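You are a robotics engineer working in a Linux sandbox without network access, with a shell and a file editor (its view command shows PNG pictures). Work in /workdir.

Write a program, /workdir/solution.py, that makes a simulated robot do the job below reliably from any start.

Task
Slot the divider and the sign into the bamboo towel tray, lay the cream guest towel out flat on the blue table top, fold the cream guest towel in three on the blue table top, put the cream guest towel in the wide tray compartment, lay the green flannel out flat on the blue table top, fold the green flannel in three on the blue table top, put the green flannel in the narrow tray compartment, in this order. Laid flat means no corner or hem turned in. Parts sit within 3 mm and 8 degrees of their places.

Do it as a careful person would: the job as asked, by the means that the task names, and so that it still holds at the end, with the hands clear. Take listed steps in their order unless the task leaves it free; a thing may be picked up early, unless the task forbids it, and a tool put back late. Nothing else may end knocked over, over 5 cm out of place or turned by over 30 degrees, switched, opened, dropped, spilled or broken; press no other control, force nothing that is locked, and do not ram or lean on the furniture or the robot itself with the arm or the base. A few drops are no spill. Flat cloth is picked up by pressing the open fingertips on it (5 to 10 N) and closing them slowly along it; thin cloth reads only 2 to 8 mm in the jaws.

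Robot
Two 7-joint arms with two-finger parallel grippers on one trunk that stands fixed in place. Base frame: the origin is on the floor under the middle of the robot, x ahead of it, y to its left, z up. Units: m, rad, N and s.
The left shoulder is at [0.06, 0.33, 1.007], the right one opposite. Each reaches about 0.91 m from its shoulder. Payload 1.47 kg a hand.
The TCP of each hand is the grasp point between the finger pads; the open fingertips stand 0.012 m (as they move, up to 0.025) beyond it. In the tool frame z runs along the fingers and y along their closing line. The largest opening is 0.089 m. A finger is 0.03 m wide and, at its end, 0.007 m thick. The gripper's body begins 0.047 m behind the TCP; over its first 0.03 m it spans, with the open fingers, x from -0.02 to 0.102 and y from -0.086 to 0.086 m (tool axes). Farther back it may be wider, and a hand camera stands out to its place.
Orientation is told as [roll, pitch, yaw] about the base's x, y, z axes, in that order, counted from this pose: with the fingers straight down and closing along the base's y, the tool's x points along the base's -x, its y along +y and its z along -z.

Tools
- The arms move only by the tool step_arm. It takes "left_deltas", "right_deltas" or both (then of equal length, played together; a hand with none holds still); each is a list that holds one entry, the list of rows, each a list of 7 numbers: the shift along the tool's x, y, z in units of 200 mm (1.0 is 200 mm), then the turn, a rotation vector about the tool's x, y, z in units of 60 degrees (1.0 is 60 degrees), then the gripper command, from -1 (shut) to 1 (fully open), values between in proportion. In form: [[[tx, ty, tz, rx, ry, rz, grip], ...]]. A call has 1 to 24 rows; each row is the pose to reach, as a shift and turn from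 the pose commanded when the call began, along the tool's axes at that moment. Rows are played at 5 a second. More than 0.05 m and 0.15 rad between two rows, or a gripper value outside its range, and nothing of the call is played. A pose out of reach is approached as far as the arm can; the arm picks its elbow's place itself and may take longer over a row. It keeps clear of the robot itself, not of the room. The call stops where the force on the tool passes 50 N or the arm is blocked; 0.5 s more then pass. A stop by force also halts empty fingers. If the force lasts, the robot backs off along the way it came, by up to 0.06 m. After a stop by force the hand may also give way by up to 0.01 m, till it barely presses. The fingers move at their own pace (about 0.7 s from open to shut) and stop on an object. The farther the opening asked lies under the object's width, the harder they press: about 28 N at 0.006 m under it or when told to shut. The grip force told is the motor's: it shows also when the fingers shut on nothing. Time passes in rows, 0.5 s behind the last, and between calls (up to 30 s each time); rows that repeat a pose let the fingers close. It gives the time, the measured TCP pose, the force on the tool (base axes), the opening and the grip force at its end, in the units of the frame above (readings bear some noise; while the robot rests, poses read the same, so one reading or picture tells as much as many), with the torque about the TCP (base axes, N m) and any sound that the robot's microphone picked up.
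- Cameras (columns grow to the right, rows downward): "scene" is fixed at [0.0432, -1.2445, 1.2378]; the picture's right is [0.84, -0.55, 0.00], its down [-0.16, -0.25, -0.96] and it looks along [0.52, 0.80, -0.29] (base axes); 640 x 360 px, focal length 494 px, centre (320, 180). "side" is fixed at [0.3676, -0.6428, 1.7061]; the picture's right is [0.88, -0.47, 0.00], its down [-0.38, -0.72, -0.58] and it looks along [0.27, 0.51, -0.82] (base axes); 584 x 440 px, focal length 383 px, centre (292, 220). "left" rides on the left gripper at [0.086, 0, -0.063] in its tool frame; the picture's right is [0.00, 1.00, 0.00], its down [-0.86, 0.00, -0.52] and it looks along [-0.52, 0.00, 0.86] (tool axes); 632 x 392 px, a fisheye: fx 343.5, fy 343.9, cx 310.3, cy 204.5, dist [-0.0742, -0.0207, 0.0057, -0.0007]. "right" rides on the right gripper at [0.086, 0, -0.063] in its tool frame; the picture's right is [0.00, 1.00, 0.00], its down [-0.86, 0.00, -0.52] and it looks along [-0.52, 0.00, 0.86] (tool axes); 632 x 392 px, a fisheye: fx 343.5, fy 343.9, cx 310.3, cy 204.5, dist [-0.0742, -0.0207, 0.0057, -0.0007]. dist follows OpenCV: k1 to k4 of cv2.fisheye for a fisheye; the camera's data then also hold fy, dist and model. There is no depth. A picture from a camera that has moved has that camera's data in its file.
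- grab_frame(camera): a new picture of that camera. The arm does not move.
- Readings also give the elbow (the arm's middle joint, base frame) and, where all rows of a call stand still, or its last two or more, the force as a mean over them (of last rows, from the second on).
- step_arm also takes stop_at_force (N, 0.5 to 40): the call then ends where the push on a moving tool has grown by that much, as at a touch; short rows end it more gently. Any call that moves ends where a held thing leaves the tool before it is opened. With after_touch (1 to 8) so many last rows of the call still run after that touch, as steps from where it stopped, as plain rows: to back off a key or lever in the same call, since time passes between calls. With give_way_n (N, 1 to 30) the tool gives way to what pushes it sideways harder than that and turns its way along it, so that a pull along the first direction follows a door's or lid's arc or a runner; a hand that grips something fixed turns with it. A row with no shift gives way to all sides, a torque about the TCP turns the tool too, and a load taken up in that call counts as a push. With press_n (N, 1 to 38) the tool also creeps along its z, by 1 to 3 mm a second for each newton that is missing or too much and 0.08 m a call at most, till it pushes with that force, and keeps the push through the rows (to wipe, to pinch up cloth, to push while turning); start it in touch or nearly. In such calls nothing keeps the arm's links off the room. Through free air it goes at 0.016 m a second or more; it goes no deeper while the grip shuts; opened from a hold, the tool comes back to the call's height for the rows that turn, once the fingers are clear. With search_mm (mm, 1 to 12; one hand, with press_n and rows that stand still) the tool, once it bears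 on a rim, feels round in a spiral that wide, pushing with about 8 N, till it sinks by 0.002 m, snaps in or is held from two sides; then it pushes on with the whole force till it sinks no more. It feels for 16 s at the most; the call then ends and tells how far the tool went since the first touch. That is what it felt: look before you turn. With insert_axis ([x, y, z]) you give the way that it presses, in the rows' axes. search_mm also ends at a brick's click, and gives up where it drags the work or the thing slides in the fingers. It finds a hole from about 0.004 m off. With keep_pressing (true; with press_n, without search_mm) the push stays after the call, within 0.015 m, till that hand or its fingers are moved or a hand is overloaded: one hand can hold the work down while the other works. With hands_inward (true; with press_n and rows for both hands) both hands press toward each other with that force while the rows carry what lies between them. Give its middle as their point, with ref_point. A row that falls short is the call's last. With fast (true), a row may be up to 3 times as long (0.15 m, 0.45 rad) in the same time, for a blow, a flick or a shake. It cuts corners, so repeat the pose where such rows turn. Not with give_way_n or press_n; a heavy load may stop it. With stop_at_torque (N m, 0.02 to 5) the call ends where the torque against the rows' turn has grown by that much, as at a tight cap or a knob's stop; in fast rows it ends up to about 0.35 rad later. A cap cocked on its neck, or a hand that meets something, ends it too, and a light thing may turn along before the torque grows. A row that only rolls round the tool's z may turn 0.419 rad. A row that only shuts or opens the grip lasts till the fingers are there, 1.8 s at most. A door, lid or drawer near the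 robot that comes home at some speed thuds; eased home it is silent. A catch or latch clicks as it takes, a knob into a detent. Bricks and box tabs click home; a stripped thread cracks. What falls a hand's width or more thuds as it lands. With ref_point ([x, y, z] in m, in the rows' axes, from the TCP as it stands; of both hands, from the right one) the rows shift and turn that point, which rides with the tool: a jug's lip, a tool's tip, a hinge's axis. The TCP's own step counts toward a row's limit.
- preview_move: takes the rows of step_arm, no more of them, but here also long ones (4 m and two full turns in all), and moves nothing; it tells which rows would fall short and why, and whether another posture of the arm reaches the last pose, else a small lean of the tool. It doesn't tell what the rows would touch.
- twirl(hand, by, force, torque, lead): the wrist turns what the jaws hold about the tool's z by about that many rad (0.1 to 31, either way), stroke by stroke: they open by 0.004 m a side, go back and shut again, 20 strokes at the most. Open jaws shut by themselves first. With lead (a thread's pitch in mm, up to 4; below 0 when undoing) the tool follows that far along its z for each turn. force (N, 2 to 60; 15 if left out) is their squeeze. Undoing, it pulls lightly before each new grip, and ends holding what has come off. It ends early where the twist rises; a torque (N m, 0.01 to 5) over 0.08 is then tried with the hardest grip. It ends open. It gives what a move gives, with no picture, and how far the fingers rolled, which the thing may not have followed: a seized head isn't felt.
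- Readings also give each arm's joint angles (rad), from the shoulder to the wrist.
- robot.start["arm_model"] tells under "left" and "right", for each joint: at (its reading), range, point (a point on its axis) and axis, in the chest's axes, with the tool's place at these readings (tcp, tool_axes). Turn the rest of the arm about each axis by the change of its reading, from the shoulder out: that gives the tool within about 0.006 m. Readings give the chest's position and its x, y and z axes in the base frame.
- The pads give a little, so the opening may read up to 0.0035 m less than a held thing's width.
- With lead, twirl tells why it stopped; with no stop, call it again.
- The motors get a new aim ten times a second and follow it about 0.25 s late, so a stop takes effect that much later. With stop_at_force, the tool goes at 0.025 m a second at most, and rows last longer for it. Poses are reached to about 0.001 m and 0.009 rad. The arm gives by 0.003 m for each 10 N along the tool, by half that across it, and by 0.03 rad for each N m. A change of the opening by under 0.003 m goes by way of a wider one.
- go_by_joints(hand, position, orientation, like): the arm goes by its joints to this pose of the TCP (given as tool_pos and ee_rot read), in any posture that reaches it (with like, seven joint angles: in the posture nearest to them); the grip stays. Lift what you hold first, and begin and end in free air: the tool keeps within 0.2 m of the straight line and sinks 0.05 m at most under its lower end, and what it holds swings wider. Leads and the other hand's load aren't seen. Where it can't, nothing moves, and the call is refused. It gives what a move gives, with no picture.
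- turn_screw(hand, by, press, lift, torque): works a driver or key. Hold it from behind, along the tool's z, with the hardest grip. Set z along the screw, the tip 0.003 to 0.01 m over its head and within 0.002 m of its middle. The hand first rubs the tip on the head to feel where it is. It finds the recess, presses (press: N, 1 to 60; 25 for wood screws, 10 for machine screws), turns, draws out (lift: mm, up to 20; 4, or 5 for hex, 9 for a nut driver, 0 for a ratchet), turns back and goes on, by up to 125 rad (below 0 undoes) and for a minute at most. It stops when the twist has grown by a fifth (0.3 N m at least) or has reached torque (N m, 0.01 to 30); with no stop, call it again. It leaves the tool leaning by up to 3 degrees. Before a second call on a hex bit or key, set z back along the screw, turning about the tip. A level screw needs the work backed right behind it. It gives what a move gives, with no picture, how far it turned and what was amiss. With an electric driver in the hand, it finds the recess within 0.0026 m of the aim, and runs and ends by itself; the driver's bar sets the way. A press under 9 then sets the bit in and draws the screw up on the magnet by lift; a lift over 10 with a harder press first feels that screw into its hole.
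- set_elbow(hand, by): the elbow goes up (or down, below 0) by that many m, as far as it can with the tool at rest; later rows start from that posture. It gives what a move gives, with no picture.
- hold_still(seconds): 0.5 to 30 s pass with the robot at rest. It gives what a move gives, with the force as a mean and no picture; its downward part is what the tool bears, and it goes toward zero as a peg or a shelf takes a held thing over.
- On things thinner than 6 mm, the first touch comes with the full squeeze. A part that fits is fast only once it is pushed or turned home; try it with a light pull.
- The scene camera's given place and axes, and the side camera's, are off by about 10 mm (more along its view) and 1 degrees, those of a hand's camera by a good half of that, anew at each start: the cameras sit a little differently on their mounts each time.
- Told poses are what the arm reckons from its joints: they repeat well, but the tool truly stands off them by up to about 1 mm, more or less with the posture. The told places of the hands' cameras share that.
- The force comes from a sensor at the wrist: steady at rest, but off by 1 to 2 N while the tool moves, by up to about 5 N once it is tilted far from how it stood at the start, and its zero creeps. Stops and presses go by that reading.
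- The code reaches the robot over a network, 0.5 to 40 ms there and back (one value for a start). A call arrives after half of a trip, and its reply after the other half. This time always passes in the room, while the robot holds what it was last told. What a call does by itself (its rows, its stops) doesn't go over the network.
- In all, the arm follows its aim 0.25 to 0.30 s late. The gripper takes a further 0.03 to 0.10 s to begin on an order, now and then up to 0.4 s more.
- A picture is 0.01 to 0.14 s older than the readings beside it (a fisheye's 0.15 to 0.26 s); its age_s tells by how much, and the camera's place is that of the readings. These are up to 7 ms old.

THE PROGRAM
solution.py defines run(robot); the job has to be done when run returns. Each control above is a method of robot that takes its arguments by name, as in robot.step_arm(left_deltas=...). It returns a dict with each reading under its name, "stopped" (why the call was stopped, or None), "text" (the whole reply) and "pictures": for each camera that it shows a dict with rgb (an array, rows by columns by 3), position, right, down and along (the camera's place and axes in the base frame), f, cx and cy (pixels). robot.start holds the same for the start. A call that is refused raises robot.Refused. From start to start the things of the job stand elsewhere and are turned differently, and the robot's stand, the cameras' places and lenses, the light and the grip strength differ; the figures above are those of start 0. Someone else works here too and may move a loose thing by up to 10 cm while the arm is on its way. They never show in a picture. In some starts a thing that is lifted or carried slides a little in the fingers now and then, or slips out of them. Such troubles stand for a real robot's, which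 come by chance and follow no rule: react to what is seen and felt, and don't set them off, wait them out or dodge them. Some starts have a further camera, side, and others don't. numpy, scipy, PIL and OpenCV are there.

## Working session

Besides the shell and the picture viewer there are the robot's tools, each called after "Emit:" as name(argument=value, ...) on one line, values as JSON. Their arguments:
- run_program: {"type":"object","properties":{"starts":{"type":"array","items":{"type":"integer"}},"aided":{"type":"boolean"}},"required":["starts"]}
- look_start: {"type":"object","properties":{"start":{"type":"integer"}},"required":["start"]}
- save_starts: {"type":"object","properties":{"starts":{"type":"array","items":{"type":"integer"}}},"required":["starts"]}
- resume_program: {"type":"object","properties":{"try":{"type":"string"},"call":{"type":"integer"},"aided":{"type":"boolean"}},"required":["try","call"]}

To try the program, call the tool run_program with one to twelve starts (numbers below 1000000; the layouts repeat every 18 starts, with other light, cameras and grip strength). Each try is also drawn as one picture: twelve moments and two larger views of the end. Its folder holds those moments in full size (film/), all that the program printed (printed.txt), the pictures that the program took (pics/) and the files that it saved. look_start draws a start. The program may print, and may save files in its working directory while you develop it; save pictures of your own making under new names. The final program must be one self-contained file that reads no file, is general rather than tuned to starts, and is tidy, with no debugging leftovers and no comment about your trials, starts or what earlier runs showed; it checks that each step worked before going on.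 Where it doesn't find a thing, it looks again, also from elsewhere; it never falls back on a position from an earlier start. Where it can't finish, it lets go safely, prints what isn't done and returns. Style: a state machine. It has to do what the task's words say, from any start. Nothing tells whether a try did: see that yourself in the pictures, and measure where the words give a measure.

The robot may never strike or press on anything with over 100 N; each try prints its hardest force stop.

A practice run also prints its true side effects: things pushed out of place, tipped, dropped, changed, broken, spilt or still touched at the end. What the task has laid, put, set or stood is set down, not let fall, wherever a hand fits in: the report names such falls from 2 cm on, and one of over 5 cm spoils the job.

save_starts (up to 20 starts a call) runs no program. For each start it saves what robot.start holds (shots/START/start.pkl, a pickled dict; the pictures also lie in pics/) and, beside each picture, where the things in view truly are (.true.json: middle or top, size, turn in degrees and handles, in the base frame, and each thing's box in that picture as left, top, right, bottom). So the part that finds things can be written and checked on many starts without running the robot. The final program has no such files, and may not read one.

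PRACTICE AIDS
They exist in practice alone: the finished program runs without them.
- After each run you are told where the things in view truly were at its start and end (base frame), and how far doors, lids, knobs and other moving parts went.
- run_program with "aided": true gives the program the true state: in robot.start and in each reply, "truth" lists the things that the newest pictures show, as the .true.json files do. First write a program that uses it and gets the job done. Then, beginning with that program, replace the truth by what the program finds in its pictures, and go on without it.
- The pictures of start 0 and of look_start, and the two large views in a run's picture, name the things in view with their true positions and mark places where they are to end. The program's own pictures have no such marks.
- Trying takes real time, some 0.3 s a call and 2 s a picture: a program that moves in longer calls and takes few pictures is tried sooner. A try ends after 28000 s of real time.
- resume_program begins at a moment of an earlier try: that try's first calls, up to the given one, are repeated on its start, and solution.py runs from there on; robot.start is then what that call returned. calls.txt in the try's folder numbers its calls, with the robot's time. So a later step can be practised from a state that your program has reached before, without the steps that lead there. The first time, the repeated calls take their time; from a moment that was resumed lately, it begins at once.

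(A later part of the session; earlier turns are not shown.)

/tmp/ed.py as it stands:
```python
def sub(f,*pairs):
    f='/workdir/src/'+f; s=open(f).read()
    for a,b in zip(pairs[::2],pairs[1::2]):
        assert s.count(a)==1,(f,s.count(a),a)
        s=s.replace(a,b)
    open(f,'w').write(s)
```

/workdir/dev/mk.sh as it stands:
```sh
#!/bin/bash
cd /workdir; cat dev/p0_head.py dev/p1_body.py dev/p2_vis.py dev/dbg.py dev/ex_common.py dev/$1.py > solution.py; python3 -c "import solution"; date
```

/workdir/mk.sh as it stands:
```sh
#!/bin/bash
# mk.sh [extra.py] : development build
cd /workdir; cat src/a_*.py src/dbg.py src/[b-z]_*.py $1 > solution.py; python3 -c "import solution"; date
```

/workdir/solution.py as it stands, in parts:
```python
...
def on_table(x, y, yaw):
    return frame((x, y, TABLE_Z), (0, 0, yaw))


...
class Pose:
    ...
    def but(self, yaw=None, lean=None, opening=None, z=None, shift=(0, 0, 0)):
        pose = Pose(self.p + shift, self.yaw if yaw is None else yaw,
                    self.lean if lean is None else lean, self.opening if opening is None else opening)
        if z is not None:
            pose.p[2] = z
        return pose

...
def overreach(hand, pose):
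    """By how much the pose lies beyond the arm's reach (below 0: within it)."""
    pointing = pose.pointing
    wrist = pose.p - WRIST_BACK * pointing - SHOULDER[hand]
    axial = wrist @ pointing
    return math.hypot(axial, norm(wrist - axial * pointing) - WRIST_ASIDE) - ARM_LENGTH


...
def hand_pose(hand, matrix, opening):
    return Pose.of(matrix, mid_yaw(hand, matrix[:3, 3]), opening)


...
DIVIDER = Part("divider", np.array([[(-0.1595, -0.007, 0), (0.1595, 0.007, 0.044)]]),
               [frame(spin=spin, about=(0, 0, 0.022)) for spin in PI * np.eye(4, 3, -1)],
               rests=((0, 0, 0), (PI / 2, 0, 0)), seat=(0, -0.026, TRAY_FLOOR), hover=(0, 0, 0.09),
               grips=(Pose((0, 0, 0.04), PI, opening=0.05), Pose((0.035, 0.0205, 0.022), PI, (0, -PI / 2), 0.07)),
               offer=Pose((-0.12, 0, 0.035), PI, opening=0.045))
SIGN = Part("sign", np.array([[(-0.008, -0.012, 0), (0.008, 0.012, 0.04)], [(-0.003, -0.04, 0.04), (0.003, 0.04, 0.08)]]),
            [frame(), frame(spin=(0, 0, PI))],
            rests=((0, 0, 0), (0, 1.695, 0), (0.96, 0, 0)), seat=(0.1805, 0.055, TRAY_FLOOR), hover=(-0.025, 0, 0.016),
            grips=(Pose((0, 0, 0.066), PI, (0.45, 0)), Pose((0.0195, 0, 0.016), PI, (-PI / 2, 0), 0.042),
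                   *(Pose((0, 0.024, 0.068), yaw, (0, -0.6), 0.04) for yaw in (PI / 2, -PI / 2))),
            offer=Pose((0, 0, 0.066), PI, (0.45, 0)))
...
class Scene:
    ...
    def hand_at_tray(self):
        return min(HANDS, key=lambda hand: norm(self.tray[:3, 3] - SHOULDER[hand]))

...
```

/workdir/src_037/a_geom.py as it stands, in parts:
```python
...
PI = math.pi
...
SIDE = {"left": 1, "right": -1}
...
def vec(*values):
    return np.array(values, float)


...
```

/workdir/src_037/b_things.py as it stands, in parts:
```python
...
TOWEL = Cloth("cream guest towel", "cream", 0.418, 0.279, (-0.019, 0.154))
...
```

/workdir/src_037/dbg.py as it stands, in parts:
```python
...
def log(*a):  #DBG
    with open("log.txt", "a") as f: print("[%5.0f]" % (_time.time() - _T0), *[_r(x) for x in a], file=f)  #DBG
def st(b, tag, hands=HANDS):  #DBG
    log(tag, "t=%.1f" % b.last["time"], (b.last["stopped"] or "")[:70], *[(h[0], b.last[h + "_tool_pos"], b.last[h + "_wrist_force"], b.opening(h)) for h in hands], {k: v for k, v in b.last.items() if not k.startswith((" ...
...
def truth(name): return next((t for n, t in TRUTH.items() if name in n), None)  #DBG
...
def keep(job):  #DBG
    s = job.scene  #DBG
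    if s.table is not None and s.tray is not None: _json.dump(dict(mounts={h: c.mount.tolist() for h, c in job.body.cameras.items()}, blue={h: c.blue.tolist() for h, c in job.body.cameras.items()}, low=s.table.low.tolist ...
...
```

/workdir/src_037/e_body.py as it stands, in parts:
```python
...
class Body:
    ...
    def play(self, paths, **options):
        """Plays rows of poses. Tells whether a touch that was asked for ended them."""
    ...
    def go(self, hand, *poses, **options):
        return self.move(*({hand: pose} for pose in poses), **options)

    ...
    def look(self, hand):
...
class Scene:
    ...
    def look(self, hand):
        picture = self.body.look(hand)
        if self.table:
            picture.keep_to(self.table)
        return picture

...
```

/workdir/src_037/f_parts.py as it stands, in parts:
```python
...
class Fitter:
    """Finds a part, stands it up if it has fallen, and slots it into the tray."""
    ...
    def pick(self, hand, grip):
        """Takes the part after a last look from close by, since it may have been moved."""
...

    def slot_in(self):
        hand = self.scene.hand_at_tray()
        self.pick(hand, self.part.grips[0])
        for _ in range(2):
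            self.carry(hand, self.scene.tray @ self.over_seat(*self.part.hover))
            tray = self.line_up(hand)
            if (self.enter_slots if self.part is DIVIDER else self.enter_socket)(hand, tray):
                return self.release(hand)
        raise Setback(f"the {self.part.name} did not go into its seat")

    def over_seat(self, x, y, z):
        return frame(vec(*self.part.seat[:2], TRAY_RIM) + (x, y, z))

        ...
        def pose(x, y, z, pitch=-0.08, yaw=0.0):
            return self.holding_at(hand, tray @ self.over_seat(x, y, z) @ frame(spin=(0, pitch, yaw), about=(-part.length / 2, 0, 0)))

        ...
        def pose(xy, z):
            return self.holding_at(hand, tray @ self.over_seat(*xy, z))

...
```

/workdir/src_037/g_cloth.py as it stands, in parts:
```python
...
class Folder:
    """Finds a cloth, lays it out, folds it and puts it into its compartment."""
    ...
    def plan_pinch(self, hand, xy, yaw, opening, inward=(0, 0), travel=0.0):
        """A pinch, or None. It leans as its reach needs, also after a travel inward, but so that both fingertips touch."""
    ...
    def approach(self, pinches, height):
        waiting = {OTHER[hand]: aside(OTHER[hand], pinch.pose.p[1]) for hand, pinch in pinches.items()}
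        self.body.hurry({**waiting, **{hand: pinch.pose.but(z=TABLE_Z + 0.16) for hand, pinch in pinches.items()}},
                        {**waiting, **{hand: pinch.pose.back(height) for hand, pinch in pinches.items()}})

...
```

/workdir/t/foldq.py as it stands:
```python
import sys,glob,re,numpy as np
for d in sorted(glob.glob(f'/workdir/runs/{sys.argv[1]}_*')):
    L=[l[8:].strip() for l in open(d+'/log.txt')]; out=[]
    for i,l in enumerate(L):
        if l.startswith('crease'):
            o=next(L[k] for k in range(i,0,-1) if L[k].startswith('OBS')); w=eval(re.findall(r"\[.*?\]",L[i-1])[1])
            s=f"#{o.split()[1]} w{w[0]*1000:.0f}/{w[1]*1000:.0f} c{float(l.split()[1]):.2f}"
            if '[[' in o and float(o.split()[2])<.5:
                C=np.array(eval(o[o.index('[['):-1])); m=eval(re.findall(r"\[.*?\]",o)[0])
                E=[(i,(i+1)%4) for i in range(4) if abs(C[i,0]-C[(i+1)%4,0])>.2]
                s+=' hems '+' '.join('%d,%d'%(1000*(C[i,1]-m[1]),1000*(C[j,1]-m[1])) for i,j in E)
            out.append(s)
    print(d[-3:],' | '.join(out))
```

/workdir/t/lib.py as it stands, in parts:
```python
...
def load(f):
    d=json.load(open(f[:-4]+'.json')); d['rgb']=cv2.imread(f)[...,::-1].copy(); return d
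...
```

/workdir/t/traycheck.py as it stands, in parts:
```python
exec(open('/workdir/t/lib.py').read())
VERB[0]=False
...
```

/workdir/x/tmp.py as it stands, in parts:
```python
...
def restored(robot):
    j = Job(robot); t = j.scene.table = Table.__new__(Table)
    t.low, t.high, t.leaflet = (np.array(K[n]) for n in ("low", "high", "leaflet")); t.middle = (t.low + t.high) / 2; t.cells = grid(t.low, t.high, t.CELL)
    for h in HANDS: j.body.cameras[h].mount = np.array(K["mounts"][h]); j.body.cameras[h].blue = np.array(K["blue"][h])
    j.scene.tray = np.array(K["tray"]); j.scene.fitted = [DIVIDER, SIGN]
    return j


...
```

```bash
cd /workdir; cat src/d_shape.py; python3 t/foldq.py 037 2>&1 | cut -c1-150 | tail -60
```

```text
@dataclass(eq=False)
class Tip:
    """A point of a cloth's outline, the directions of its two sides, and how likely it is one of the cloth's corners."""
    index: int
    point: np.ndarray
    sides: np.ndarray
    merit: float
    on_diagonal: bool = False


class Shape:
    """A cloth as it lies, seen from above."""
    CELL = 0.001

    def __init__(self, cloth, pictures, patch, z):
        self.cloth, self.pictures = cloth, pictures
        cells = grid(patch.min(0) - 0.03, patch.max(0) + 0.03, self.CELL)
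        contour = contours(opened(closed(shown(pictures, cloth.colour, at_height(cells, z))[0] > 0.6, 2), 2))[0]
        line = ndimage.gaussian_filter1d(cells[contour[:, 1], contour[:, 0]], 1.5, axis=0, mode="wrap")
        run = np.r_[0, np.cumsum(norm(np.diff(line, axis=0), axis=1))]
        self.outline = np.stack([np.interp(np.arange(0, run[-1], self.CELL), run, v) for v in line.T], -1)
        moments = cv2.moments(self.outline.astype(np.float32))
        self.area, self.centre = moments["m00"], vec(moments["m10"], moments["m01"]) / moments["m00"]
        self.cover = self.area / (cloth.length * cloth.width)
        ahead, behind = (np.roll(self.outline, k, 0) - self.outline for k in (-16, 16))
        angle = np.arctan2((left_of(ahead) * behind).sum(1), (ahead * behind).sum(1)) % (2 * PI)
        sharp = (angle == ndimage.minimum_filter1d(angle, 33, mode="wrap")) & (angle < 2.5)
        self.tips = [self.tip(i) for i in np.flatnonzero(sharp)]
        self.mark_diagonal()

    def stretch(self, first, last):
        return self.outline[np.arange(first, last, np.sign(last - first)) % len(self.outline)]

    def edge_near(self, xy):
        return self.outline[norm(self.outline - xy, axis=1).argmin()]

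    def thickness(self, first, last):
        """The height of the cloth's edge along a stretch, from how it shifts between the pictures."""
        points = self.stretch(first, last)
        out = -left_of(unit(points[-1] - points[0])) * np.sign(last - first)
        across = at_height(points[::3, None] + out * np.arange(-0.012, 0.02, 0.001)[:, None], TABLE_Z)
        slants, shifts = [], []
        for picture in self.pictures:
            pixels, eye = picture.project(across), picture.place[:3, 3]
            if sample(picture.clear, pixels).min() > 0.99:
                slants.append((points.mean(0) - eye[:2]) @ out / (eye[2] - TABLE_Z))
                shifts.append(0.001 * np.median(sample(picture.mask(self.cloth.colour), pixels).sum(1)))
        if len(slants) < 2:
            return 0.006
        slants = slants - np.mean(slants)
        return (slants @ shifts + 0.03 * 0.006) / (slants @ slants + 0.03)

    def tip(self, i):
        point = self.outline[i]
        stretches = [self.stretch(i + 6 * k, i + 32 * k) for k in (1, -1)]
        sides = unit([s[-8:].mean(0) - s[:8].mean(0) for s in stretches])
        normals = left_of(sides)
        apex = np.linalg.lstsq(normals, [n @ s.mean(0) for n, s in zip(normals, stretches)], rcond=None)[0]
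        angle, blunt = math.acos(sides[0] @ sides[1]), norm(apex - point)
        thick = max(self.thickness(i + 6 * k, i + 32 * k) for k in (1, -1))
        merit = math.exp(-((angle - PI / 2) / 0.6) ** 2 - min(blunt, 0.012) / 0.008 - max(0, thick - 0.004) / 0.004)
        return Tip(i, apex if blunt < 0.006 else point, sides, merit)

    def mark_diagonal(self):
        """Two tips that lie farther apart than a hem is long are opposite corners."""
        ends = max(itertools.combinations(self.tips, 2), key=lambda tips: norm(tips[0].point - tips[1].point), default=None)
        if ends and norm(ends[0].point - ends[1].point) > self.cloth.length + 0.02:
            for tip in ends:
                tip.merit, tip.on_diagonal = tip.merit + 0.03, True

    def straight_between(self, a, b):
        """Whether the outline runs straight from one tip to the other."""
        first, last = sorted((a.index, b.index))
        normal = left_of(unit(b.point - a.point))
        return any(abs((way - a.point) @ normal).max() < 0.025
                   for way in (self.stretch(first, last), self.stretch(last, first + len(self.outline))))

    def quadrangle(self):
        """The four-sided figure along the outline's sides, as corners[near or far][right or left]."""
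        yaw = wrap(math.radians(cv2.minAreaRect(self.outline.astype(np.float32))[2]), PI / 2)
        axes = np.array([along(yaw), left_of(along(yaw))])
        local = self.outline @ axes.T
        share = (local - local.min(0)) / np.ptp(local, axis=0)
        tangent = unit(np.roll(local, -6, 0) - np.roll(local, 6, 0))

        def side(axis, end):
            on = (abs(share[:, 1 - axis] - 0.5) < 0.4) & ((share[:, axis] > 0.5) == end) & (abs(tangent[:, axis]) < 0.5)
            if on.sum() < 5:
                return np.eye(2)[axis], local[:, axis].mean()
            slope, offset = np.polyfit(local[on, 1 - axis], local[on, axis], 1)
            return np.roll((1, -slope), axis), offset

        return np.array([[np.linalg.solve(*zip(side(0, i), side(1, j))) for j in (0, 1)] for i in (0, 1)]) @ axes

    def is_rectangle(self, deep, wide, slack, bite):
        """Whether it is about so deep and wide, lies square to the robot, and lacks no more than a bite at any corner."""
        corners = self.quadrangle()
        depths, widths = corners[1] - corners[0], corners[:, 1] - corners[:, 0]
        missing = norm(self.outline[:, None, None] - corners, axis=-1).min(0)
        log("rect", norm(depths, axis=1), norm(widths, axis=1), heading(depths.sum(0)), missing.ravel(), self.cover)  #DBG
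        return (abs(norm(depths, axis=1) - deep).max() < slack and abs(norm(widths, axis=1) - wide).max() < slack
                and abs(heading(depths.sum(0))) < 0.3 and missing.max() < bite)

    def is_creased(self, side, folds):
        """Whether a shadow runs along the flap that was laid over from this side, as under a hem that has turned back."""
        near, far = self.quadrangle()[:, (side + 1) // 2]
        steps = np.arange(-0.01, self.cloth.length / 3, 0.001)
        across = np.linspace(near, far, 130)[:, None] - side * left_of(unit(far - near)) * steps[:, None]
        points = at_height(across, TABLE_Z + 0.006 * (1 + folds))
        light = ndimage.uniform_filter1d([sample(picture.tone[2], picture.project(points)) for picture in self.pictures], 9, axis=1)
        shade = (ndimage.grey_closing(light, size=(1, 1, 15)) - light)[:, 6:-6, (steps > 0.012) & (steps < steps[-1] - 0.028)]
        log("crease", np.percentile(shade.max(2).mean(0), 85))  #DBG
        return np.percentile(shade.max(2).mean(0), 85) > 0.06


def find_cloth(cloth, table, pictures):
    """The cloth's Shape, or None. It lies on the table or heaped on the tray, whichever the pictures agree on more."""
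    found = [(cv2.contourArea(patch), patch, z) for z in (TABLE_Z + 0.003, TABLE_Z + 0.05)
             for patch in table.patches(opened(shown(pictures, cloth.colour, at_height(table.cells, z))[0] > 0.6, 1))]
    area, patch, z = max(found, key=lambda find: find[0], default=(0, None, None))
    return Shape(cloth, pictures, patch, z) if area > 0.004 else None


512 #8 w278/282 c0.01 | #9 w132/136 c0.02 hems -58,-73 44,60 | #15 w176/184 c0.01 | #16 w83/92 c0.01 hems -25,-36 28,43
513 #7 w280/281 c0.01 | #8 w131/135 c0.02 hems -71,-61 61,40 | #14 w185/187 c0.01 | #15 w94/95 c0.01 hems 40,27 -31,-26
514 #8 w288/283 c0.02 | #9 w140/135 c0.01 hems -65,-67 47,43 | #21 w187/186 c0.01 | #22 w94/95 c0.01 hems 35,32 -34,-42
515 #8 w277/281 c0.01 | #9 w129/130 c0.02 hems 60,55 -68,-63 | #15 w175/172 c0.01 | #16 w84/83 c0.01 hems 31,30 -35,-18
516 #8 w281/282 c0.02 | #9 w136/133 c0.01 hems 31,64 -55,-69 | #15 w185/182 c0.01 | #16 w92/92 c0.01 hems 32,38 -33,-30
517 #8 w281/281 c0.01 | #9 w134/132 c0.02 hems 64,47 -69,-58 | #15 w185/185 c0.01 | #16 w94/91 c0.01 hems -40,-36 40,30
519 #9 w283/284 c0.01 | #10 w134/136 c0.02 hems 66,66 -59,-52 | #17 w182/183 c0.01 | #18 w91/91 c0.01 hems 27,37 -33,-32
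521 #6 w284/280 c0.01 | #7 w134/139 c0.02 hems -47,-53 65,66 | #18 w186/183 c0.01 | #19 w94/95 c0.01 hems -39,-25 36,32
524 
525 #11 w283/282 c0.01 | #12 w287/289 c0.01 | #13 w143/136 c0.01 hems -60,-74 44,68 | #18 w187/188 c0.01 | #19 w94/91 c0.01 hems 26,34 -36,-36
528 #8 w283/283 c0.01 | #9 w135/135 c0.01 hems -59,-62 64,63 | #19 w173/186 c0.02 | #20 w85/96 c0.01 hems 41,28 -36,-24
543 
```

```bash
cd /workdir; grep -v 'drift\|posture\|^.\{8\}joints\|unwind' runs/037_start543/log.txt | cut -c1-220 | sed -n 136,175p | grep -v tray; python3 -c "
import json; print(json.load(open('runs/037_start543/keep.json')).keys())"; cat t/restore.py; cat x/go507.py; cat src/dbg.py | head -45
```

```text
[ 1071] STATE FOLD cream guest towel t=479.1
[ 1079] STATE INSPECT_CLOTH cream guest towel t=487.8
[ 1097] OBS 10 0.996 [0.4931, 0.2556] [1.0, 0.752, [[0.638, 0.457, 0.744], [0.362, 0.466, 0.743], [0.343, 0.054, 0.743], [0.612, 0.039, 0.743]]]
[ 1097] rect [0.2733, 0.2814] [0.4183, 0.4209] -0.0417 [0.0013, 0.0026, 0.0052, 0.0057] 0.996
[ 1097] STATE FOLD cream guest towel t=504.9
[ 1104] STATE INSPECT_CLOTH cream guest towel t=513.6
[ 1122] OBS 11 0.9948 [0.4928, 0.2554] [1.0, 0.752, [[0.638, 0.457, 0.744], [0.362, 0.466, 0.743], [0.343, 0.054, 0.743], [0.612, 0.039, 0.743]]]
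[ 1123] rect [0.2727, 0.2813] [0.4184, 0.4207] -0.0418 [0.0012, 0.0029, 0.0052, 0.0058] 0.9948
[ 1123] STATE FOLD cream guest towel t=529.8
[ 1130] STATE INSPECT_CLOTH cream guest towel t=538.4
[ 1150] OBS 12 0.9947 [0.4929, 0.2556] [1.0, 0.752, [[0.638, 0.457, 0.744], [0.362, 0.467, 0.743], [0.343, 0.054, 0.743], [0.612, 0.039, 0.743]]]
[ 1151] rect [0.2721, 0.2813] [0.4189, 0.421] -0.0427 [0.001, 0.0022, 0.0054, 0.0054] 0.9947
[ 1151] STATE FOLD cream guest towel t=556.8
[ 1162] STATE INSPECT_CLOTH cream guest towel t=566.2
[ 1172] OBS 13 0.9943 [0.4953, 0.4076] [1.0, 0.751, [[0.639, 0.61, 0.744], [0.363, 0.619, 0.743], [0.346, 0.206, 0.743], [0.616, 0.193, 0.743]]]
[ 1172] rect [0.2729, 0.2824] [0.4178, 0.4188] -0.0385 [0.0005, 0.003, 0.0053, 0.0052] 0.9943
[ 1172] STATE FOLD cream guest towel t=576.3
[ 1181] STATE INSPECT_CLOTH cream guest towel t=585.2
[ 1190] OBS 14 0.9943 [0.4959, 0.4388] [1.0, 0.751, [[0.64, 0.641, 0.744], [0.363, 0.65, 0.743], [0.347, 0.237, 0.743], [0.616, 0.224, 0.743]]]
[ 1190] rect [0.2725, 0.282] [0.418, 0.4199] -0.0417 [0.0004, 0.003, 0.0054, 0.0054] 0.9943
[ 1190] STATE FOLD cream guest towel t=593.1
[ 1190] SETBACK there is no way to slide the cream guest towel 
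[ 1190] STATE RECOVER cream guest towel t=593.1
[ 1195] STATE INSPECT_CLOTH cream guest towel t=598.1
[ 1205] OBS 15 0.994 [0.4943, 0.439] [1.0, 0.751, [[0.64, 0.641, 0.744], [0.363, 0.65, 0.743], [0.347, 0.237, 0.743], [0.616, 0.224, 0.743]]]
[ 1205] rect [0.2733, 0.2793] [0.419, 0.4216] -0.0394 [0.0019, 0.0032, 0.0045, 0.0056] 0.994
[ 1205] STATE FOLD cream guest towel t=605.7
[ 1205] SETBACK there is no way to slide the cream guest towel 
[ 1205] STATE RECOVER cream guest towel t=605.7
[ 1208] STATE INSPECT_CLOTH cream guest towel t=609.9
[ 1222] OBS 16 0.9921 [0.4951, 0.4389] [1.0, 0.751, [[0.64, 0.641, 0.744], [0.363, 0.65, 0.743], [0.347, 0.237, 0.743], [0.616, 0.224, 0.743]]]
[ 1222] rect [0.2725, 0.2818] [0.4177, 0.4188] -0.043 [0.0004, 0.0037, 0.0054, 0.006] 0.9921
[ 1222] STATE FOLD cream guest towel t=620.0
dict_keys(['mounts', 'blue', 'low', 'high', 'leaflet', 'tray', 'shots', 'obs'])
# restore.py RUN_startN > x/head.py : dev helper for resume_program
import sys,json
k=json.load(open(f'/workdir/runs/{sys.argv[1]}/keep.json')); k.pop('shots'); k.pop('obs')
print('K =',k)
print('''
def restored(robot):
    j = Job(robot); t = j.scene.table = Table.__new__(Table)
    t.low, t.high, t.leaflet = (np.array(K[n]) for n in ("low", "high", "leaflet")); t.middle = (t.low + t.high) / 2; t.cells = grid(t.low, t.high, t.CELL)
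    for h in HANDS: j.body.cameras[h].mount = np.array(K["mounts"][h]); j.body.cameras[h].blue = np.array(K["blue"][h])
    j.scene.tray = np.array(K["tray"]); j.scene.fitted = [DIVIDER, SIGN]
    return j
''')

def run(robot):
    j = restored(robot); j.scene.tray = on_table(.5635, -.2256, 0); pics = j.scene.look_all_over()
    j.handlers = {thing: (Fitter if isinstance(thing, Part) else Folder)(j.scene, thing, pics) for thing in j.todo}
    j.todo = [FLANNEL]; j.spreads = 1; j.slides = [1, -1]
    j.first = State.INSPECT_CLOTH; j.run()
import time as _time, json as _json, pickle as _pickle  #DBG
_T0 = _time.time()  #DBG
def _r(x):  #DBG
    if isinstance(x, (np.ndarray, float, np.floating)): return np.round(np.asarray(x, float), 4).tolist()  #DBG
    return [_r(v) for v in x] if isinstance(x, (list, tuple)) else x  #DBG
def log(*a):  #DBG
    with open("log.txt", "a") as f: print("[%5.0f]" % (_time.time() - _T0), *[_r(x) for x in a], file=f)  #DBG
def st(b, tag, hands=HANDS):  #DBG
    log(tag, "t=%.1f" % b.last["time"], (b.last["stopped"] or "")[:70], *[(h[0], b.last[h + "_tool_pos"], b.last[h + "_wrist_force"], b.opening(h)) for h in hands], {k: v for k, v in b.last.items() if not k.startswith(("left_", "right_", "chest", "stopped")) and "joints allow" not in k and k not in ("stopped", "text", "time", "truth", "pictures", "arm_model")} or "")  #DBG
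TRUTH = {}; SHOTS = []  #DBG
def truth(name): return next((t for n, t in TRUTH.items() if name in n), None)  #DBG
LIMIT = 1e9; ONCE = False; OBS = []  #DBG
def keep(job):  #DBG
    s = job.scene  #DBG
    if s.table is not None and s.tray is not None: _json.dump(dict(mounts={h: c.mount.tolist() for h, c in job.body.cameras.items()}, blue={h: c.blue.tolist() for h, c in job.body.cameras.items()}, low=s.table.low.tolist(), high=s.table.high.tolist(), leaflet=s.table.leaflet.tolist(), tray=s.tray.tolist(), shots=SHOTS, obs=OBS), open("keep.json", "w"))  #DBG
def plan_view(pictures, low, high, cell=0.00125):  #DBG
    cells = grid(low, high, cell); tot = 0; wt = 1e-6  #DBG
    for p in pictures:  #DBG
        uv = p.project(at_height(cells, 0.745)); w = (sample(p.clear, uv) + 1e-4) * np.exp(-np.minimum(norm(cells - p.place[:2, 3], axis=-1), 0.5) / 0.02) * 1e14  #DBG
        tot = tot + w[..., None] * sample(p.rgb, uv) * (vec(105, 120, 135) / np.median(p.rgb[p.mask("table")], 0)); wt = wt + w  #DBG
    return np.ascontiguousarray(np.clip(tot / wt[..., None], 0, 255).astype(np.uint8)[::-1, ::-1, ::-1])  #DBG
def show(f, grips=None):  #DBG
    s = f.shape; low, high = s.centre - (0.24, 0.3), s.centre + (0.24, 0.3); px = lambda p: tuple(int(v) for v in ((high - p[:2]) / 0.00125)[::-1])  #DBG
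    if grips is None:  #DBG
        t = truth(f.cloth.name); im = f._im = plan_view(s.pictures, low, high)  #DBG
        OBS.append(dict(name=f.cloth.colour, shot=len(SHOTS), truth=t, time=f.body.last["time"]))  #DBG
        for tip in s.tips:  #DBG
            q = tip.point - 0.02 * unit(tip.sides.sum(0)); cv2.putText(im, "%d" % (100 * tip.merit), (px(q)[0] - 8, px(q)[1] + 5), 0, 0.45, (0, 255, 255), 1, 16)  #DBG
        for k, c in zip(t["own_corners"] if t else [], [(0, 0, 255), (0, 160, 0), (255, 0, 0), (255, 0, 255)]): cv2.circle(im, px(vec(*k)), 4, c, 2)  #DBG
        cv2.putText(im, "%.2f / %s" % (s.cover, t and t["lies_open"]), (330, 16), 0, 0.55, (255, 255, 255), 1, 16)  #DBG
        log("OBS", len(OBS), s.cover, s.centre, t and (t["lies_open"], t["top_z"], t["own_corners"]))  #DBG
    else:  #DBG
        im = f._im  #DBG
        for h, g in grips.items():  #DBG
            for y in (-.5, .5): cv2.line(im, *[px(moved(g.matrix, (x, y * g.opening, 0.025))) for x in (-.01, .01)], (0, 0, 0) if h == "left" else (0, 90, 200), 2)  #DBG
    cv2.imwrite("o%02d.jpg" % len(OBS), im)  #DBG
def peek(f, hand, tag):  #DBG
    if TRUTH:  #DBG
        t = truth(f.cloth.name); log("peek", tag, f.body.aim[hand].p, t["own_corners"], t["centre"])  #DBG
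UNTIL = None  #DBG
def snap(b): b.robot.grab_frame(camera="scene")  #DBG
```

```bash
cd /workdir; cat > t/slides.py <<'E'
import re,glob
for f in sorted(glob.glob('runs/0[1-9]*/log.txt')):
    L=open(f).read().split('\n'); last=None; state=None; pinched=False; out=[]
    for l in L:
        m=re.search(r'OBS (\d+) ([\d.]+) \[([-\d.]+), ([-\d.]+)\]',l)
        if m:
            cur=(int(m[1]),float(m[2]),float(m[3]),float(m[4]))
            if last and state in('SMOOTH','FOLD','STOW') and not pinched: out.append('%s%s#%d %+d(%.2f>%.2f)'%(state[:2],name,cur[0],1000*(cur[3]-last[3]),last[1],cur[1]))
            last=cur; state=None; pinched=False
        m=re.search(r'STATE (SMOOTH|FOLD|STOW) (\w)',l)
        if m: state=m[1]; name=m[2]
        if ' pinch t=' in l or 'SETBACK' in l: pinched=True
    if out: print(f.split('/')[1],*out)
E
python3 t/slides.py; grep -n "t=4[5-6][0-9]\| 4[5-6][0-9]\.[0-9]" runs/037_start543/calls.txt | cut -c1-200 | head -20
```

```text
013_start3 FOc#10 -136(0.64>0.65)
014_start3 FOc#8 -135(0.68>0.68)
017_start57 FOc#20 -129(0.67>0.68) FOc#31 -136(0.68>0.68)
019_start111 FOc#9 -135(0.67>0.68)
021_start112 SMg#14 +85(0.92>0.95) SMg#15 -87(0.95>0.95)
021_start129 FOc#8 -139(0.66>0.66)
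022_start201 FOc#8 -133(0.68>0.69)
022_start202 SMc#7 +79(0.92>1.00)
022_start204 SMc#14 -78(0.99>1.00)
022_start207 SMc#8 +80(0.98>1.00)
022_start209 SMg#13 +82(0.93>0.96) SMg#14 -82(0.96>0.96)
022_start211 SMc#6 +76(0.93>1.00) SMg#13 +87(0.95>0.95) SMg#14 -85(0.95>0.95)
024_start212 SMg#13 +91(0.94>0.95) SMg#14 -95(0.95>0.96)
024_start214 SMc#20 +81(0.92>1.00)
024_start215 SMc#6 -83(0.98>1.00)
024_start219 FOc#18 -120(0.67>0.67)
024_start221 SMg#16 +90(0.98>0.98) SMg#17 -89(0.98>0.98)
024_start222 SMg#15 -82(0.96>1.00)
034_start507 FOc#9 -130(0.68>0.68) SMg#19 +76(0.92>1.00)
036_start507 FOg#2 +57(0.98>1.00)
037_start525 FOc#10 +50(0.98>1.00) FOc#12 -159(0.68>0.69)
037_start543 SMc#8 +61(0.92>0.99) FOc#9 +1(0.99>0.99) FOc#10 +0(0.99>1.00) FOc#11 +0(1.00>0.99) FOc#12 +0(0.99>0.99) FOc#13 +152(0.99>0.99) FOc#14 +31(0.99>0.99)
282:282 450.1 s step_arm
283:283 450.2 s grab_frame
284:284 450.2 s grab_frame
285:285 452.8 s step_arm
286:286 454.6 s go_by_joints
287:287 457.0 s step_arm
288:288 461.7 s step_arm
289:289 462.9 s step_arm
290:290 465.4 s step_arm
291:291 465.4 s grab_frame
292:292 465.5 s grab_frame
293:293 467.1 s step_arm
294:294 467.1 s grab_frame
295:295 467.1 s grab_frame
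```

```bash
cd /workdir
cat > /tmp/e.py <<'E'
import sys; sys.path.insert(0,'/workdir/t')
from ed import sub
sub('f_parts.py','''    def slot_in(self):
        hand = self.scene.hand_at_tray()
        self.pick(hand, self.part.grips[0])
''','''    def seating_grip(self, hand):
        """The usual grip, leant further about the jaws' closing line where the hand would not reach the seat."""
        grip, seat = self.part.grips[0], self.scene.tray @ self.over_seat(0.008, 0, 0.016)
        while grip.lean[0] < 1.1 and overreach(hand, hand_pose(hand, seat @ grip.matrix, 0)) > 0:
            grip = grip.but(lean=grip.lean + (0.02, 0))
        return grip

    def slot_in(self):
        hand = self.scene.hand_at_tray()
        self.pick(hand, self.seating_grip(hand))
''')
E
python3 /tmp/e.py; ./mk.sh; cat > /tmp/r.py <<'E'
import sys; sys.path.insert(0,'/workdir')
from solution import *
for name,(x,y) in dict(l0=(.77,-.05),l1=(.67,-.25),l2=(.72,-.3),l3=(.67,.15),l5=(.72,-.1),l6=(.57,-.35),l8=(.72,-.2)).items():
    out=[]
    for dx,dy in ((0,0),(.1,0),(.07,-.07),(0,-.1),(-.1,0),(0,.1)):
        tray=on_table(x-.105+dx,y-.375+dy,0); r=[]
        for part in (DIVIDER,SIGN):
            f=Fitter.__new__(Fitter); f.part=part; f.scene=type('S',(),dict(tray=tray))
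            r.append('%.2f'%f.seating_grip('right').lean[0])
        out.append('/'.join(r))
    print(name,*out)
E
python3 /tmp/r.py; cat src/c_vision.py | sed -n 150,310p
```

```text
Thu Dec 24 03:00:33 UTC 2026
l0 0.00/0.45 0.08/1.11 0.02/0.89 0.00/0.45 0.00/0.45 0.00/0.45
l1 0.00/0.45 0.00/0.61 0.00/0.59 0.00/0.45 0.00/0.45 0.00/0.45
l2 0.00/0.45 0.26/1.11 0.34/1.11 0.16/0.75 0.00/0.45 0.00/0.45
l3 0.00/0.45 0.00/0.47 0.00/0.45 0.00/0.45 0.00/0.45 0.00/0.45
l5 0.00/0.45 0.00/0.69 0.00/0.59 0.00/0.45 0.00/0.45 0.00/0.45
l6 0.00/0.45 0.00/0.45 0.00/0.45 0.00/0.45 0.00/0.45 0.00/0.45
l8 0.00/0.45 0.06/0.85 0.08/0.79 0.00/0.45 0.00/0.45 0.00/0.45
        best, second = np.argpartition(unlike, 1, axis=1)[:, :2].T
        sure = (unlike[rows, best] < 0.56 * unlike[rows, second]) & (unlike.argmin(0)[best] == rows)
        pairs += [(i, j)] * sure.sum()
        sights += list(zip(features[i][0][sure], features[j][0][best[sure]]))
    pairs, sights = np.array(pairs), np.array(sights)
    cameras = list(dict.fromkeys(picture.camera for picture in pictures))

    def misses(x):
        for camera, (shift, spin) in zip(cameras, x.reshape(-1, 2, 3)):
            camera.mount = frame(0.012 * shift, 0.02 * spin)
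        places = np.array([picture.place for picture in pictures])[pairs]
        rays = np.einsum("nkij,nkj->nki", places[..., :3, :3], sights)
        normals = np.cross(places[:, 1:, :3, 3] - places[:, :1, :3, 3], rays)
        return pictures[0].focal[0] * (normals[:, 0] * rays[:, 1]).sum(1) / (norm(normals, axis=(1, 2)) + 1e-9)

    x = np.zeros(6 * len(cameras))
    for gate, spread in ((15, 3), (4, 1), (1.5, 0.3)):
        near = abs(misses(x)) < gate
        x = optimize.least_squares(lambda x: np.r_[misses(x)[near] / spread, x], x, loss="cauchy").x
    misses(x)
    log("mounts", near.sum(), x.reshape(-1, 2, 3) * vec(12, 20)[:, None])  #DBG


def shown(pictures, colour, points, grow=0):
    """For each point of a grid: the share of the pictures that see it which show this colour, and their number."""
    hits = seen = 0
    for picture in pictures:
        pixels = picture.project(points)
        clear = sample(picture.clear, pixels) > 0.99
        hits = hits + clear * sample(cv2.dilate(picture.mask(colour).astype(np.uint8), disc(grow)), pixels)
        seen = seen + clear
    return hits / np.maximum(seen, 1), seen


def gaps(boxes, place, rays):
    """How far each ray passes outside a body made of boxes; below 0 it goes through."""
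    directions = rays[:, 1] @ place[:3, :3]
    normals = unit(np.cross(directions[:, None], np.eye(3)))
    offsets = np.einsum("nij,nj->ni", normals, moved(inv(place), rays[:, 0]))
    centres, halves = boxes.mean(1).T, (boxes[:, 1] - boxes[:, 0]).T / 2
    return (abs(offsets[..., None] - normals @ centres) - abs(normals) @ halves).max(1).min(1)


def fit_outline(boxes, guess, rays, leeway, spreads=(0.01, 0.003, 0.001)):
    """Moves a body until the rays graze it. leeway: how far it may be off, along and about x, y and z.

    Gives its place and the share of the rays that agree with it; those through it count less, as print has edges too."""
    if len(rays) < 80:
        return guess, 0.0
    rays = rays[::1 + len(rays) // 300]
    axes, middle = np.diag(leeway)[:, np.flatnonzero(leeway)], moved(guess, boxes.mean((0, 1)))

    def place(x):
        return frame(*np.split(axes @ x, 2), about=middle) @ guess

    def misses(x, spread):
        gap = gaps(boxes, place(x), rays) / spread
        return np.r_[np.sign(gap) * np.sqrt(np.log1p(gap ** 2) * 60 / len(rays)), x]

    x = np.zeros(axes.shape[1])
    for spread in spreads:
        x = optimize.least_squares(misses, x, args=(spread,), ftol=1e-4, max_nfev=25).x
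    gap = gaps(boxes, place(x), rays)
    return place(x), np.sum(abs(gap) < 0.002) / np.where(gap < -0.002, 0.4, 1).sum()


class Table:
    """The table top as a set of pictures shows it: its bounds, and where the leaflet's front stands."""
    CELL = 0.005

    def __init__(self, pictures):
        cells = grid((0.1, -1.4), (1.4, 1.4), self.CELL)
        patches = contours(opened(shown(pictures, "table", at_height(cells, TABLE_Z))[0] >= 0.5, 3))
        edge = [cells[c[:, 1], c[:, 0]] for c in patches if cv2.contourArea(c) * self.CELL ** 2 > 0.08]
        if not edge:
            raise Setback("the blue table top is not in sight")
        self.low, self.high = np.percentile(np.concatenate(edge), (4, 96), axis=0)
        self.middle = (self.low + self.high) / 2
        self.cells = grid(self.low, self.high, self.CELL)
        self.leaflet = None

    def find_leaflet(self, pictures):
        bare = shown(pictures, "table", at_height(self.cells, TABLE_Z))[0]
        paper = shown(pictures, "cream", at_height(self.cells, TABLE_Z))[0]
        around = grid((-0.25, -0.25), (0.251, 0.251), self.CELL)
        best = 0
        for yaw in np.arange(-0.3, 0.301, 0.02):
            deep, wide = around @ along(yaw), abs(around @ left_of(along(yaw)))
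            sheet = (abs(deep - 0.015) < 0.015) & (wide < 0.21)
            before = (abs(deep) < 0.03) & (wide < 0.25) & ~sheet
            score = cv2.filter2D(paper - bare, -1, sheet / sheet.sum()) + cv2.filter2D(bare, -1, before / before.sum())
            if score.max() > best:
                best = score.max()
                self.leaflet = on_table(*self.cells.reshape(-1, 2)[score.argmax()], yaw)
        log("table", self.low, self.high, "leaflet", self.leaflet[:2, 3] - self.middle, heading(self.leaflet[:2, 0]), best)  #DBG

    def patches(self, mask):
        return [self.cells[c[:, 1], c[:, 0]].astype(np.float32) for c in contours(mask)]

    def find_tray(self, pictures):
        share, _ = shown(pictures, "bamboo", at_height(self.cells, TABLE_Z + TRAY_RIM), grow=2)
        patches = self.patches(closed(share > 0.6, 4))
        if not patches:
            return None
        centre, _, angle = cv2.minAreaRect(patches[0])
        return fit_tray(pictures, on_table(*centre, wrap(math.radians(angle), PI / 2)), [0.04])

    def spot_part(self, part, pictures, fitted, near=None):
        """Roughly where a part is, or None. fitted: the places of the parts that are not looked for."""
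        dark = False
        for height in (0.008, 0.025, 0.042, 0.062):
            share, seen = shown(pictures, "dark", at_height(self.cells, TABLE_Z + height), grow=2)
            dark = dark | ((share > 0.7) & (share * seen > 1.5))
        for other, place in fitted.items():
            local = moved(inv(place), at_height(self.cells, TABLE_Z))[..., :2]
            dark &= (abs(local) > other.corners.max(0)[:2] + 0.015).any(-1)
        for patch in self.patches(closed(dark, 1)):
            centre, size, _ = cv2.minAreaRect(patch)
            if 0.4 < max(size) / part.length < 1.7 and (near is None or norm(near - centre) < 0.15):
                return vec(*centre)
        return None


def fit_tray(pictures, guess, doubts=(0.012, 0.04, 0.13)):
    """The tray's place, or None. A fit that strays farther from the guess has to explain more of the outline."""
    edges = np.concatenate([picture.edge_rays("bamboo", ["table"]) for picture in pictures])
    best, most = None, 0
    for doubt in doubts:
        rays = edges[abs(gaps(TRAY, guess, edges)) < doubt]
        place, agreement = fit_outline(TRAY, guess, rays, vec(doubt, doubt, 0.003, 0, 0, 3 * doubt), (doubt / 2, 0.002, 0.0007))
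        if agreement > 0.5 and agreement * len(rays) > 1.04 * most:
            best, most = place, agreement * len(rays)
            log("tray", place[:2, 3], heading(place[:2, 0]), len(rays), agreement, len(edges))  #DBG
    return best


def part_rays(part, pictures, guess, doubt, fitted):
    rays = np.concatenate([picture.edge_rays("dark", ["table", "bamboo", "green"]) for picture in pictures])
    rays = rays[gaps(part.boxes, guess, rays) < doubt]
    for other, place in fitted.items():
        rays = rays[gaps(other.boxes, place, rays) > 0.004]
    return rays


def fit_part(part, pictures, spot, floor, fitted):
    """The place of a part near a spot, or None. Its ways of resting on the floor there are likelier than any other."""
    rays = part_rays(part, pictures, frame(vec(*spot, TABLE_Z + 0.03) - part.middle), 0.55 * part.length, fitted)
    guesses = []
    for spin, yaw in itertools.product(part.rests, np.arange(8) * PI / 4):
        turned = frame(spin=(0, 0, yaw)) @ frame(spin=spin) @ frame(-part.middle)
        guesses.append(frame((*spot, floor - moved(turned, part.corners)[:, 2].min())) @ turned)
    level, free = vec(0.1, 0.1, 0, 0, 0, 1), vec(0.1, 0.1, 0.1, 1, 1, 1)
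    few = rays[::1 + len(rays) // 200]
    rough = sorted((fit_outline(part.boxes, guess, few, level, (0.02, 0.003)) for guess in guesses), key=lambda fit: -fit[1])
    resting = max((fit_outline(part.boxes, place, rays, level, (0.002, 0.001)) for place, _ in rough[:6:2]), key=lambda fit: fit[1])
    propped = max((fit_outline(part.boxes, place, few, free) for place, _ in rough[:18:2]), key=lambda fit: fit[1])
    place, agreement = resting if resting[1] > propped[1] - 0.12 else propped
    log("part", part.name, spot, len(rays), resting[1], propped[1], moved(place, part.middle), place[:3, 2], heading(place[:2, 0]))  #DBG
    return max((place @ turn for turn in part.turns), key=lambda p: p[2, 2]) if agreement > 0.5 and len(rays) > 200 else None
```

```bash
cd /workdir; python3 t/restore.py 037_start543 > x/head543.py; cat > x/ex543.py <<'E'

def run(robot):
    j = restored(robot); body = j.body
    def try_slide(edge, side, distance, force, rows, opening=0.07):
        hand = "left" if side > 0 else "right"
        f = Folder.__new__(Folder); f.scene, f.body, f.cloth = j.scene, body, TOWEL
        touch = f.plan_pinch(hand, edge - (0, side * 0.03), SIDE[hand] * PI / 2, opening)
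        log("touch", touch.pose.p, touch.pose.lean)
        f.approach({hand: touch}, 0.015)
        st(body, "above", [hand]); log(body.last[hand + "_joint angles"])
        way = np.r_[np.zeros(7), np.linspace(0, side * distance, rows)]
        body.play({hand: [body.aim[hand].but(shift=(0, y, 0)) for y in way]}, press_n=force)
        st(body, "slid", [hand]); log(body.last["text"][:900])
        body.go(hand, body.aim[hand].but(shift=(0, 0, 0.1)))
        body.look(hand); c = np.array(truth("guest")["own_corners"]); log("RESULT", force, rows, distance, c)
        return c[:2, :2].mean(0)
    e = vec(0.5, 0.4615)
    e = try_slide(e, 1, 0.06, 5, 5)
    e = try_slide(e, 1, 0.06, 8, 5)
    e = try_slide(e, 1, 0.06, 5, 10)
    e = try_slide(e, 1, 0.06, 8, 10)
E
cat x/head543.py x/ex543.py > x/tmp.py; ./mk.sh x/tmp.py
```

```text
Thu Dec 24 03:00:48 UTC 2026
```

Emit:
resume_program(try="037_start543", call=286, aided=true)

```text
start 543: the program ran to its end; ended at 480 s after 16 calls; force stops 0; side effects: none; picture: runs/038_start543/film.png
truly, at the start (base frame, m): dark divider middle [0.661, 0.114, 0.762], turned -123.0 degrees; towel sign middle [0.711, 0.328, 0.78], turned -129.0 degrees; cream guest towel middle [0.676, 0.612, 0.765], its own corners [[0.664, 0.687, 0.743], [0.606, 0.601, 0.743], [0.663, 0.467, 0.743], [0.655, 0.691, 0.793]], 23% lying open; blue table top top [0.67, 0.15, 0.74], turned -90.0 degrees; wide tray compartment top [0.565, -0.158, 0.746], turned -90.0 degrees; green flannel middle [0.455, 0.505, 0.762], its own corners [[0.492, 0.482, 0.744], [0.429, 0.413, 0.745], [0.365, 0.444, 0.746], [0.548, 0.532, 0.755]], 30% lying open; narrow tray compartment top [0.565, -0.319, 0.746], turned -90.0 degrees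; bamboo towel tray middle [0.579, -0.225, 0.76], turned -90.0 degrees; towel tray leaflet middle [0.914, 0.095, 0.873], turned -90.0 degrees
truly, at the end (base frame, m): dark divider middle [0.548, -0.25, 0.768], turned 89.0 degrees; towel sign middle [0.73, -0.172, 0.786], turned -90.0 degrees; cream guest towel middle [0.495, 0.423, 0.743], its own corners [[0.642, 0.624, 0.743], [0.366, 0.637, 0.743], [0.345, 0.224, 0.743], [0.615, 0.208, 0.743]], 100% lying open; blue table top top [0.67, 0.15, 0.74], turned -90.0 degrees; wide tray compartment top [0.549, -0.157, 0.746], turned -91.0 degrees; green flannel middle [0.489, 0.781, 0.758], its own corners [[0.506, 0.703, 0.743], [0.461, 0.678, 0.765], [0.399, 0.738, 0.747], [0.56, 0.77, 0.75]], 31% lying open; narrow tray compartment top [0.547, -0.318, 0.746], turned -91.0 degrees; bamboo towel tray middle [0.563, -0.225, 0.76], turned -91.0 degrees
```

```bash
cd /workdir; grep -v drift runs/038_start543/log.txt | grep "touch\|above\|slid\|RESULT" | cut -c1-260; grep -A14 "slid" runs/038_start543/log.txt | head -16 | cut -c1-300
```

```text
[  918] touch [0.5, 0.4315, 0.769] [0.0, 0.0]
[  919] above t=456.6  ['l', [0.4984, 0.4308, 0.7839], [0.3, -0.6, 1.1], 0.0699] 
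[  923] slid t=459.5  ['l', [0.4989, 0.4916, 0.7609], [0.0, -0.4, 1.6], 0.0699] 
[  926] RESULT 5 5 0.06 [[0.639, 0.465, 0.743], [0.362, 0.479, 0.743], [0.341, 0.065, 0.743], [0.611, 0.048, 0.743]]
[  926] touch [0.5005, 0.442, 0.769] [0.0, 0.0]
[  927] above t=462.0  ['l', [0.5004, 0.4424, 0.7844], [-0.2, -0.1, 0.1], 0.0699] 
[  932] slid t=465.0  ['l', [0.5021, 0.501, 0.7611], [0.0, -2.0, 8.0], 0.0709] 
[  934] RESULT 8 5 0.06 [[0.64, 0.522, 0.744], [0.364, 0.537, 0.743], [0.341, 0.124, 0.743], [0.611, 0.106, 0.743]]
[  934] touch [0.502, 0.4995, 0.769] [0.0, 0.0]
[  935] above t=467.4  ['l', [0.5021, 0.4993, 0.7843], [-0.1, 0.1, 0.5], 0.0699] 
[  942] slid t=471.4  ['l', [0.5033, 0.5589, 0.7614], [0.3, -1.3, 4.4], 0.0705] 
[  945] RESULT 5 10 0.06 [[0.641, 0.566, 0.744], [0.365, 0.58, 0.743], [0.343, 0.166, 0.743], [0.613, 0.149, 0.743]]
[  945] touch [0.503, 0.543, 0.769] [0.0, 0.0]
[  946] above t=474.6  ['l', [0.5027, 0.5433, 0.7831], [-0.1, 0.0, 0.7], 0.0699] 
[  955] slid t=478.6  ['l', [0.5049, 0.6019, 0.7611], [0.0, -2.1, 7.9], 0.0709] 
[  957] RESULT 8 10 0.06 [[0.642, 0.624, 0.743], [0.366, 0.637, 0.743], [0.345, 0.224, 0.743], [0.615, 0.208, 0.743]]
[  923] slid t=459.5  ['l', [0.4989, 0.4916, 0.7609], [0.0, -0.4, 1.6], 0.0699] 
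[  923] time: 459.5
left_tool_pos: [0.4989, 0.4916, 0.7609]
left_ee_rot: [0.004, 0.002, 1.574]
left_wrist_force: [0.0, -0.4, 1.6]
left_ft_torque: [-0.03, 0.0, 0.02]
left_opening: 0.0699
left_grasp_force: 0.2
left_joint angles: [-1.494, 0.867, 1.196, 2.164, -1.075, 0.939, -1.204]
left_elbow: [0.1269, 0.561, 1.182]
right_tool_pos: [0.3992, -0.3499, 1.0402]
right_ee_rot: [0.002, 0.002, -3.14]
right_wrist_force: [-0.1, 0.1, -0.5]
right_ft_torque: [-0.01, -0.01, -0.02]
right_opening: 0.0884
--
```

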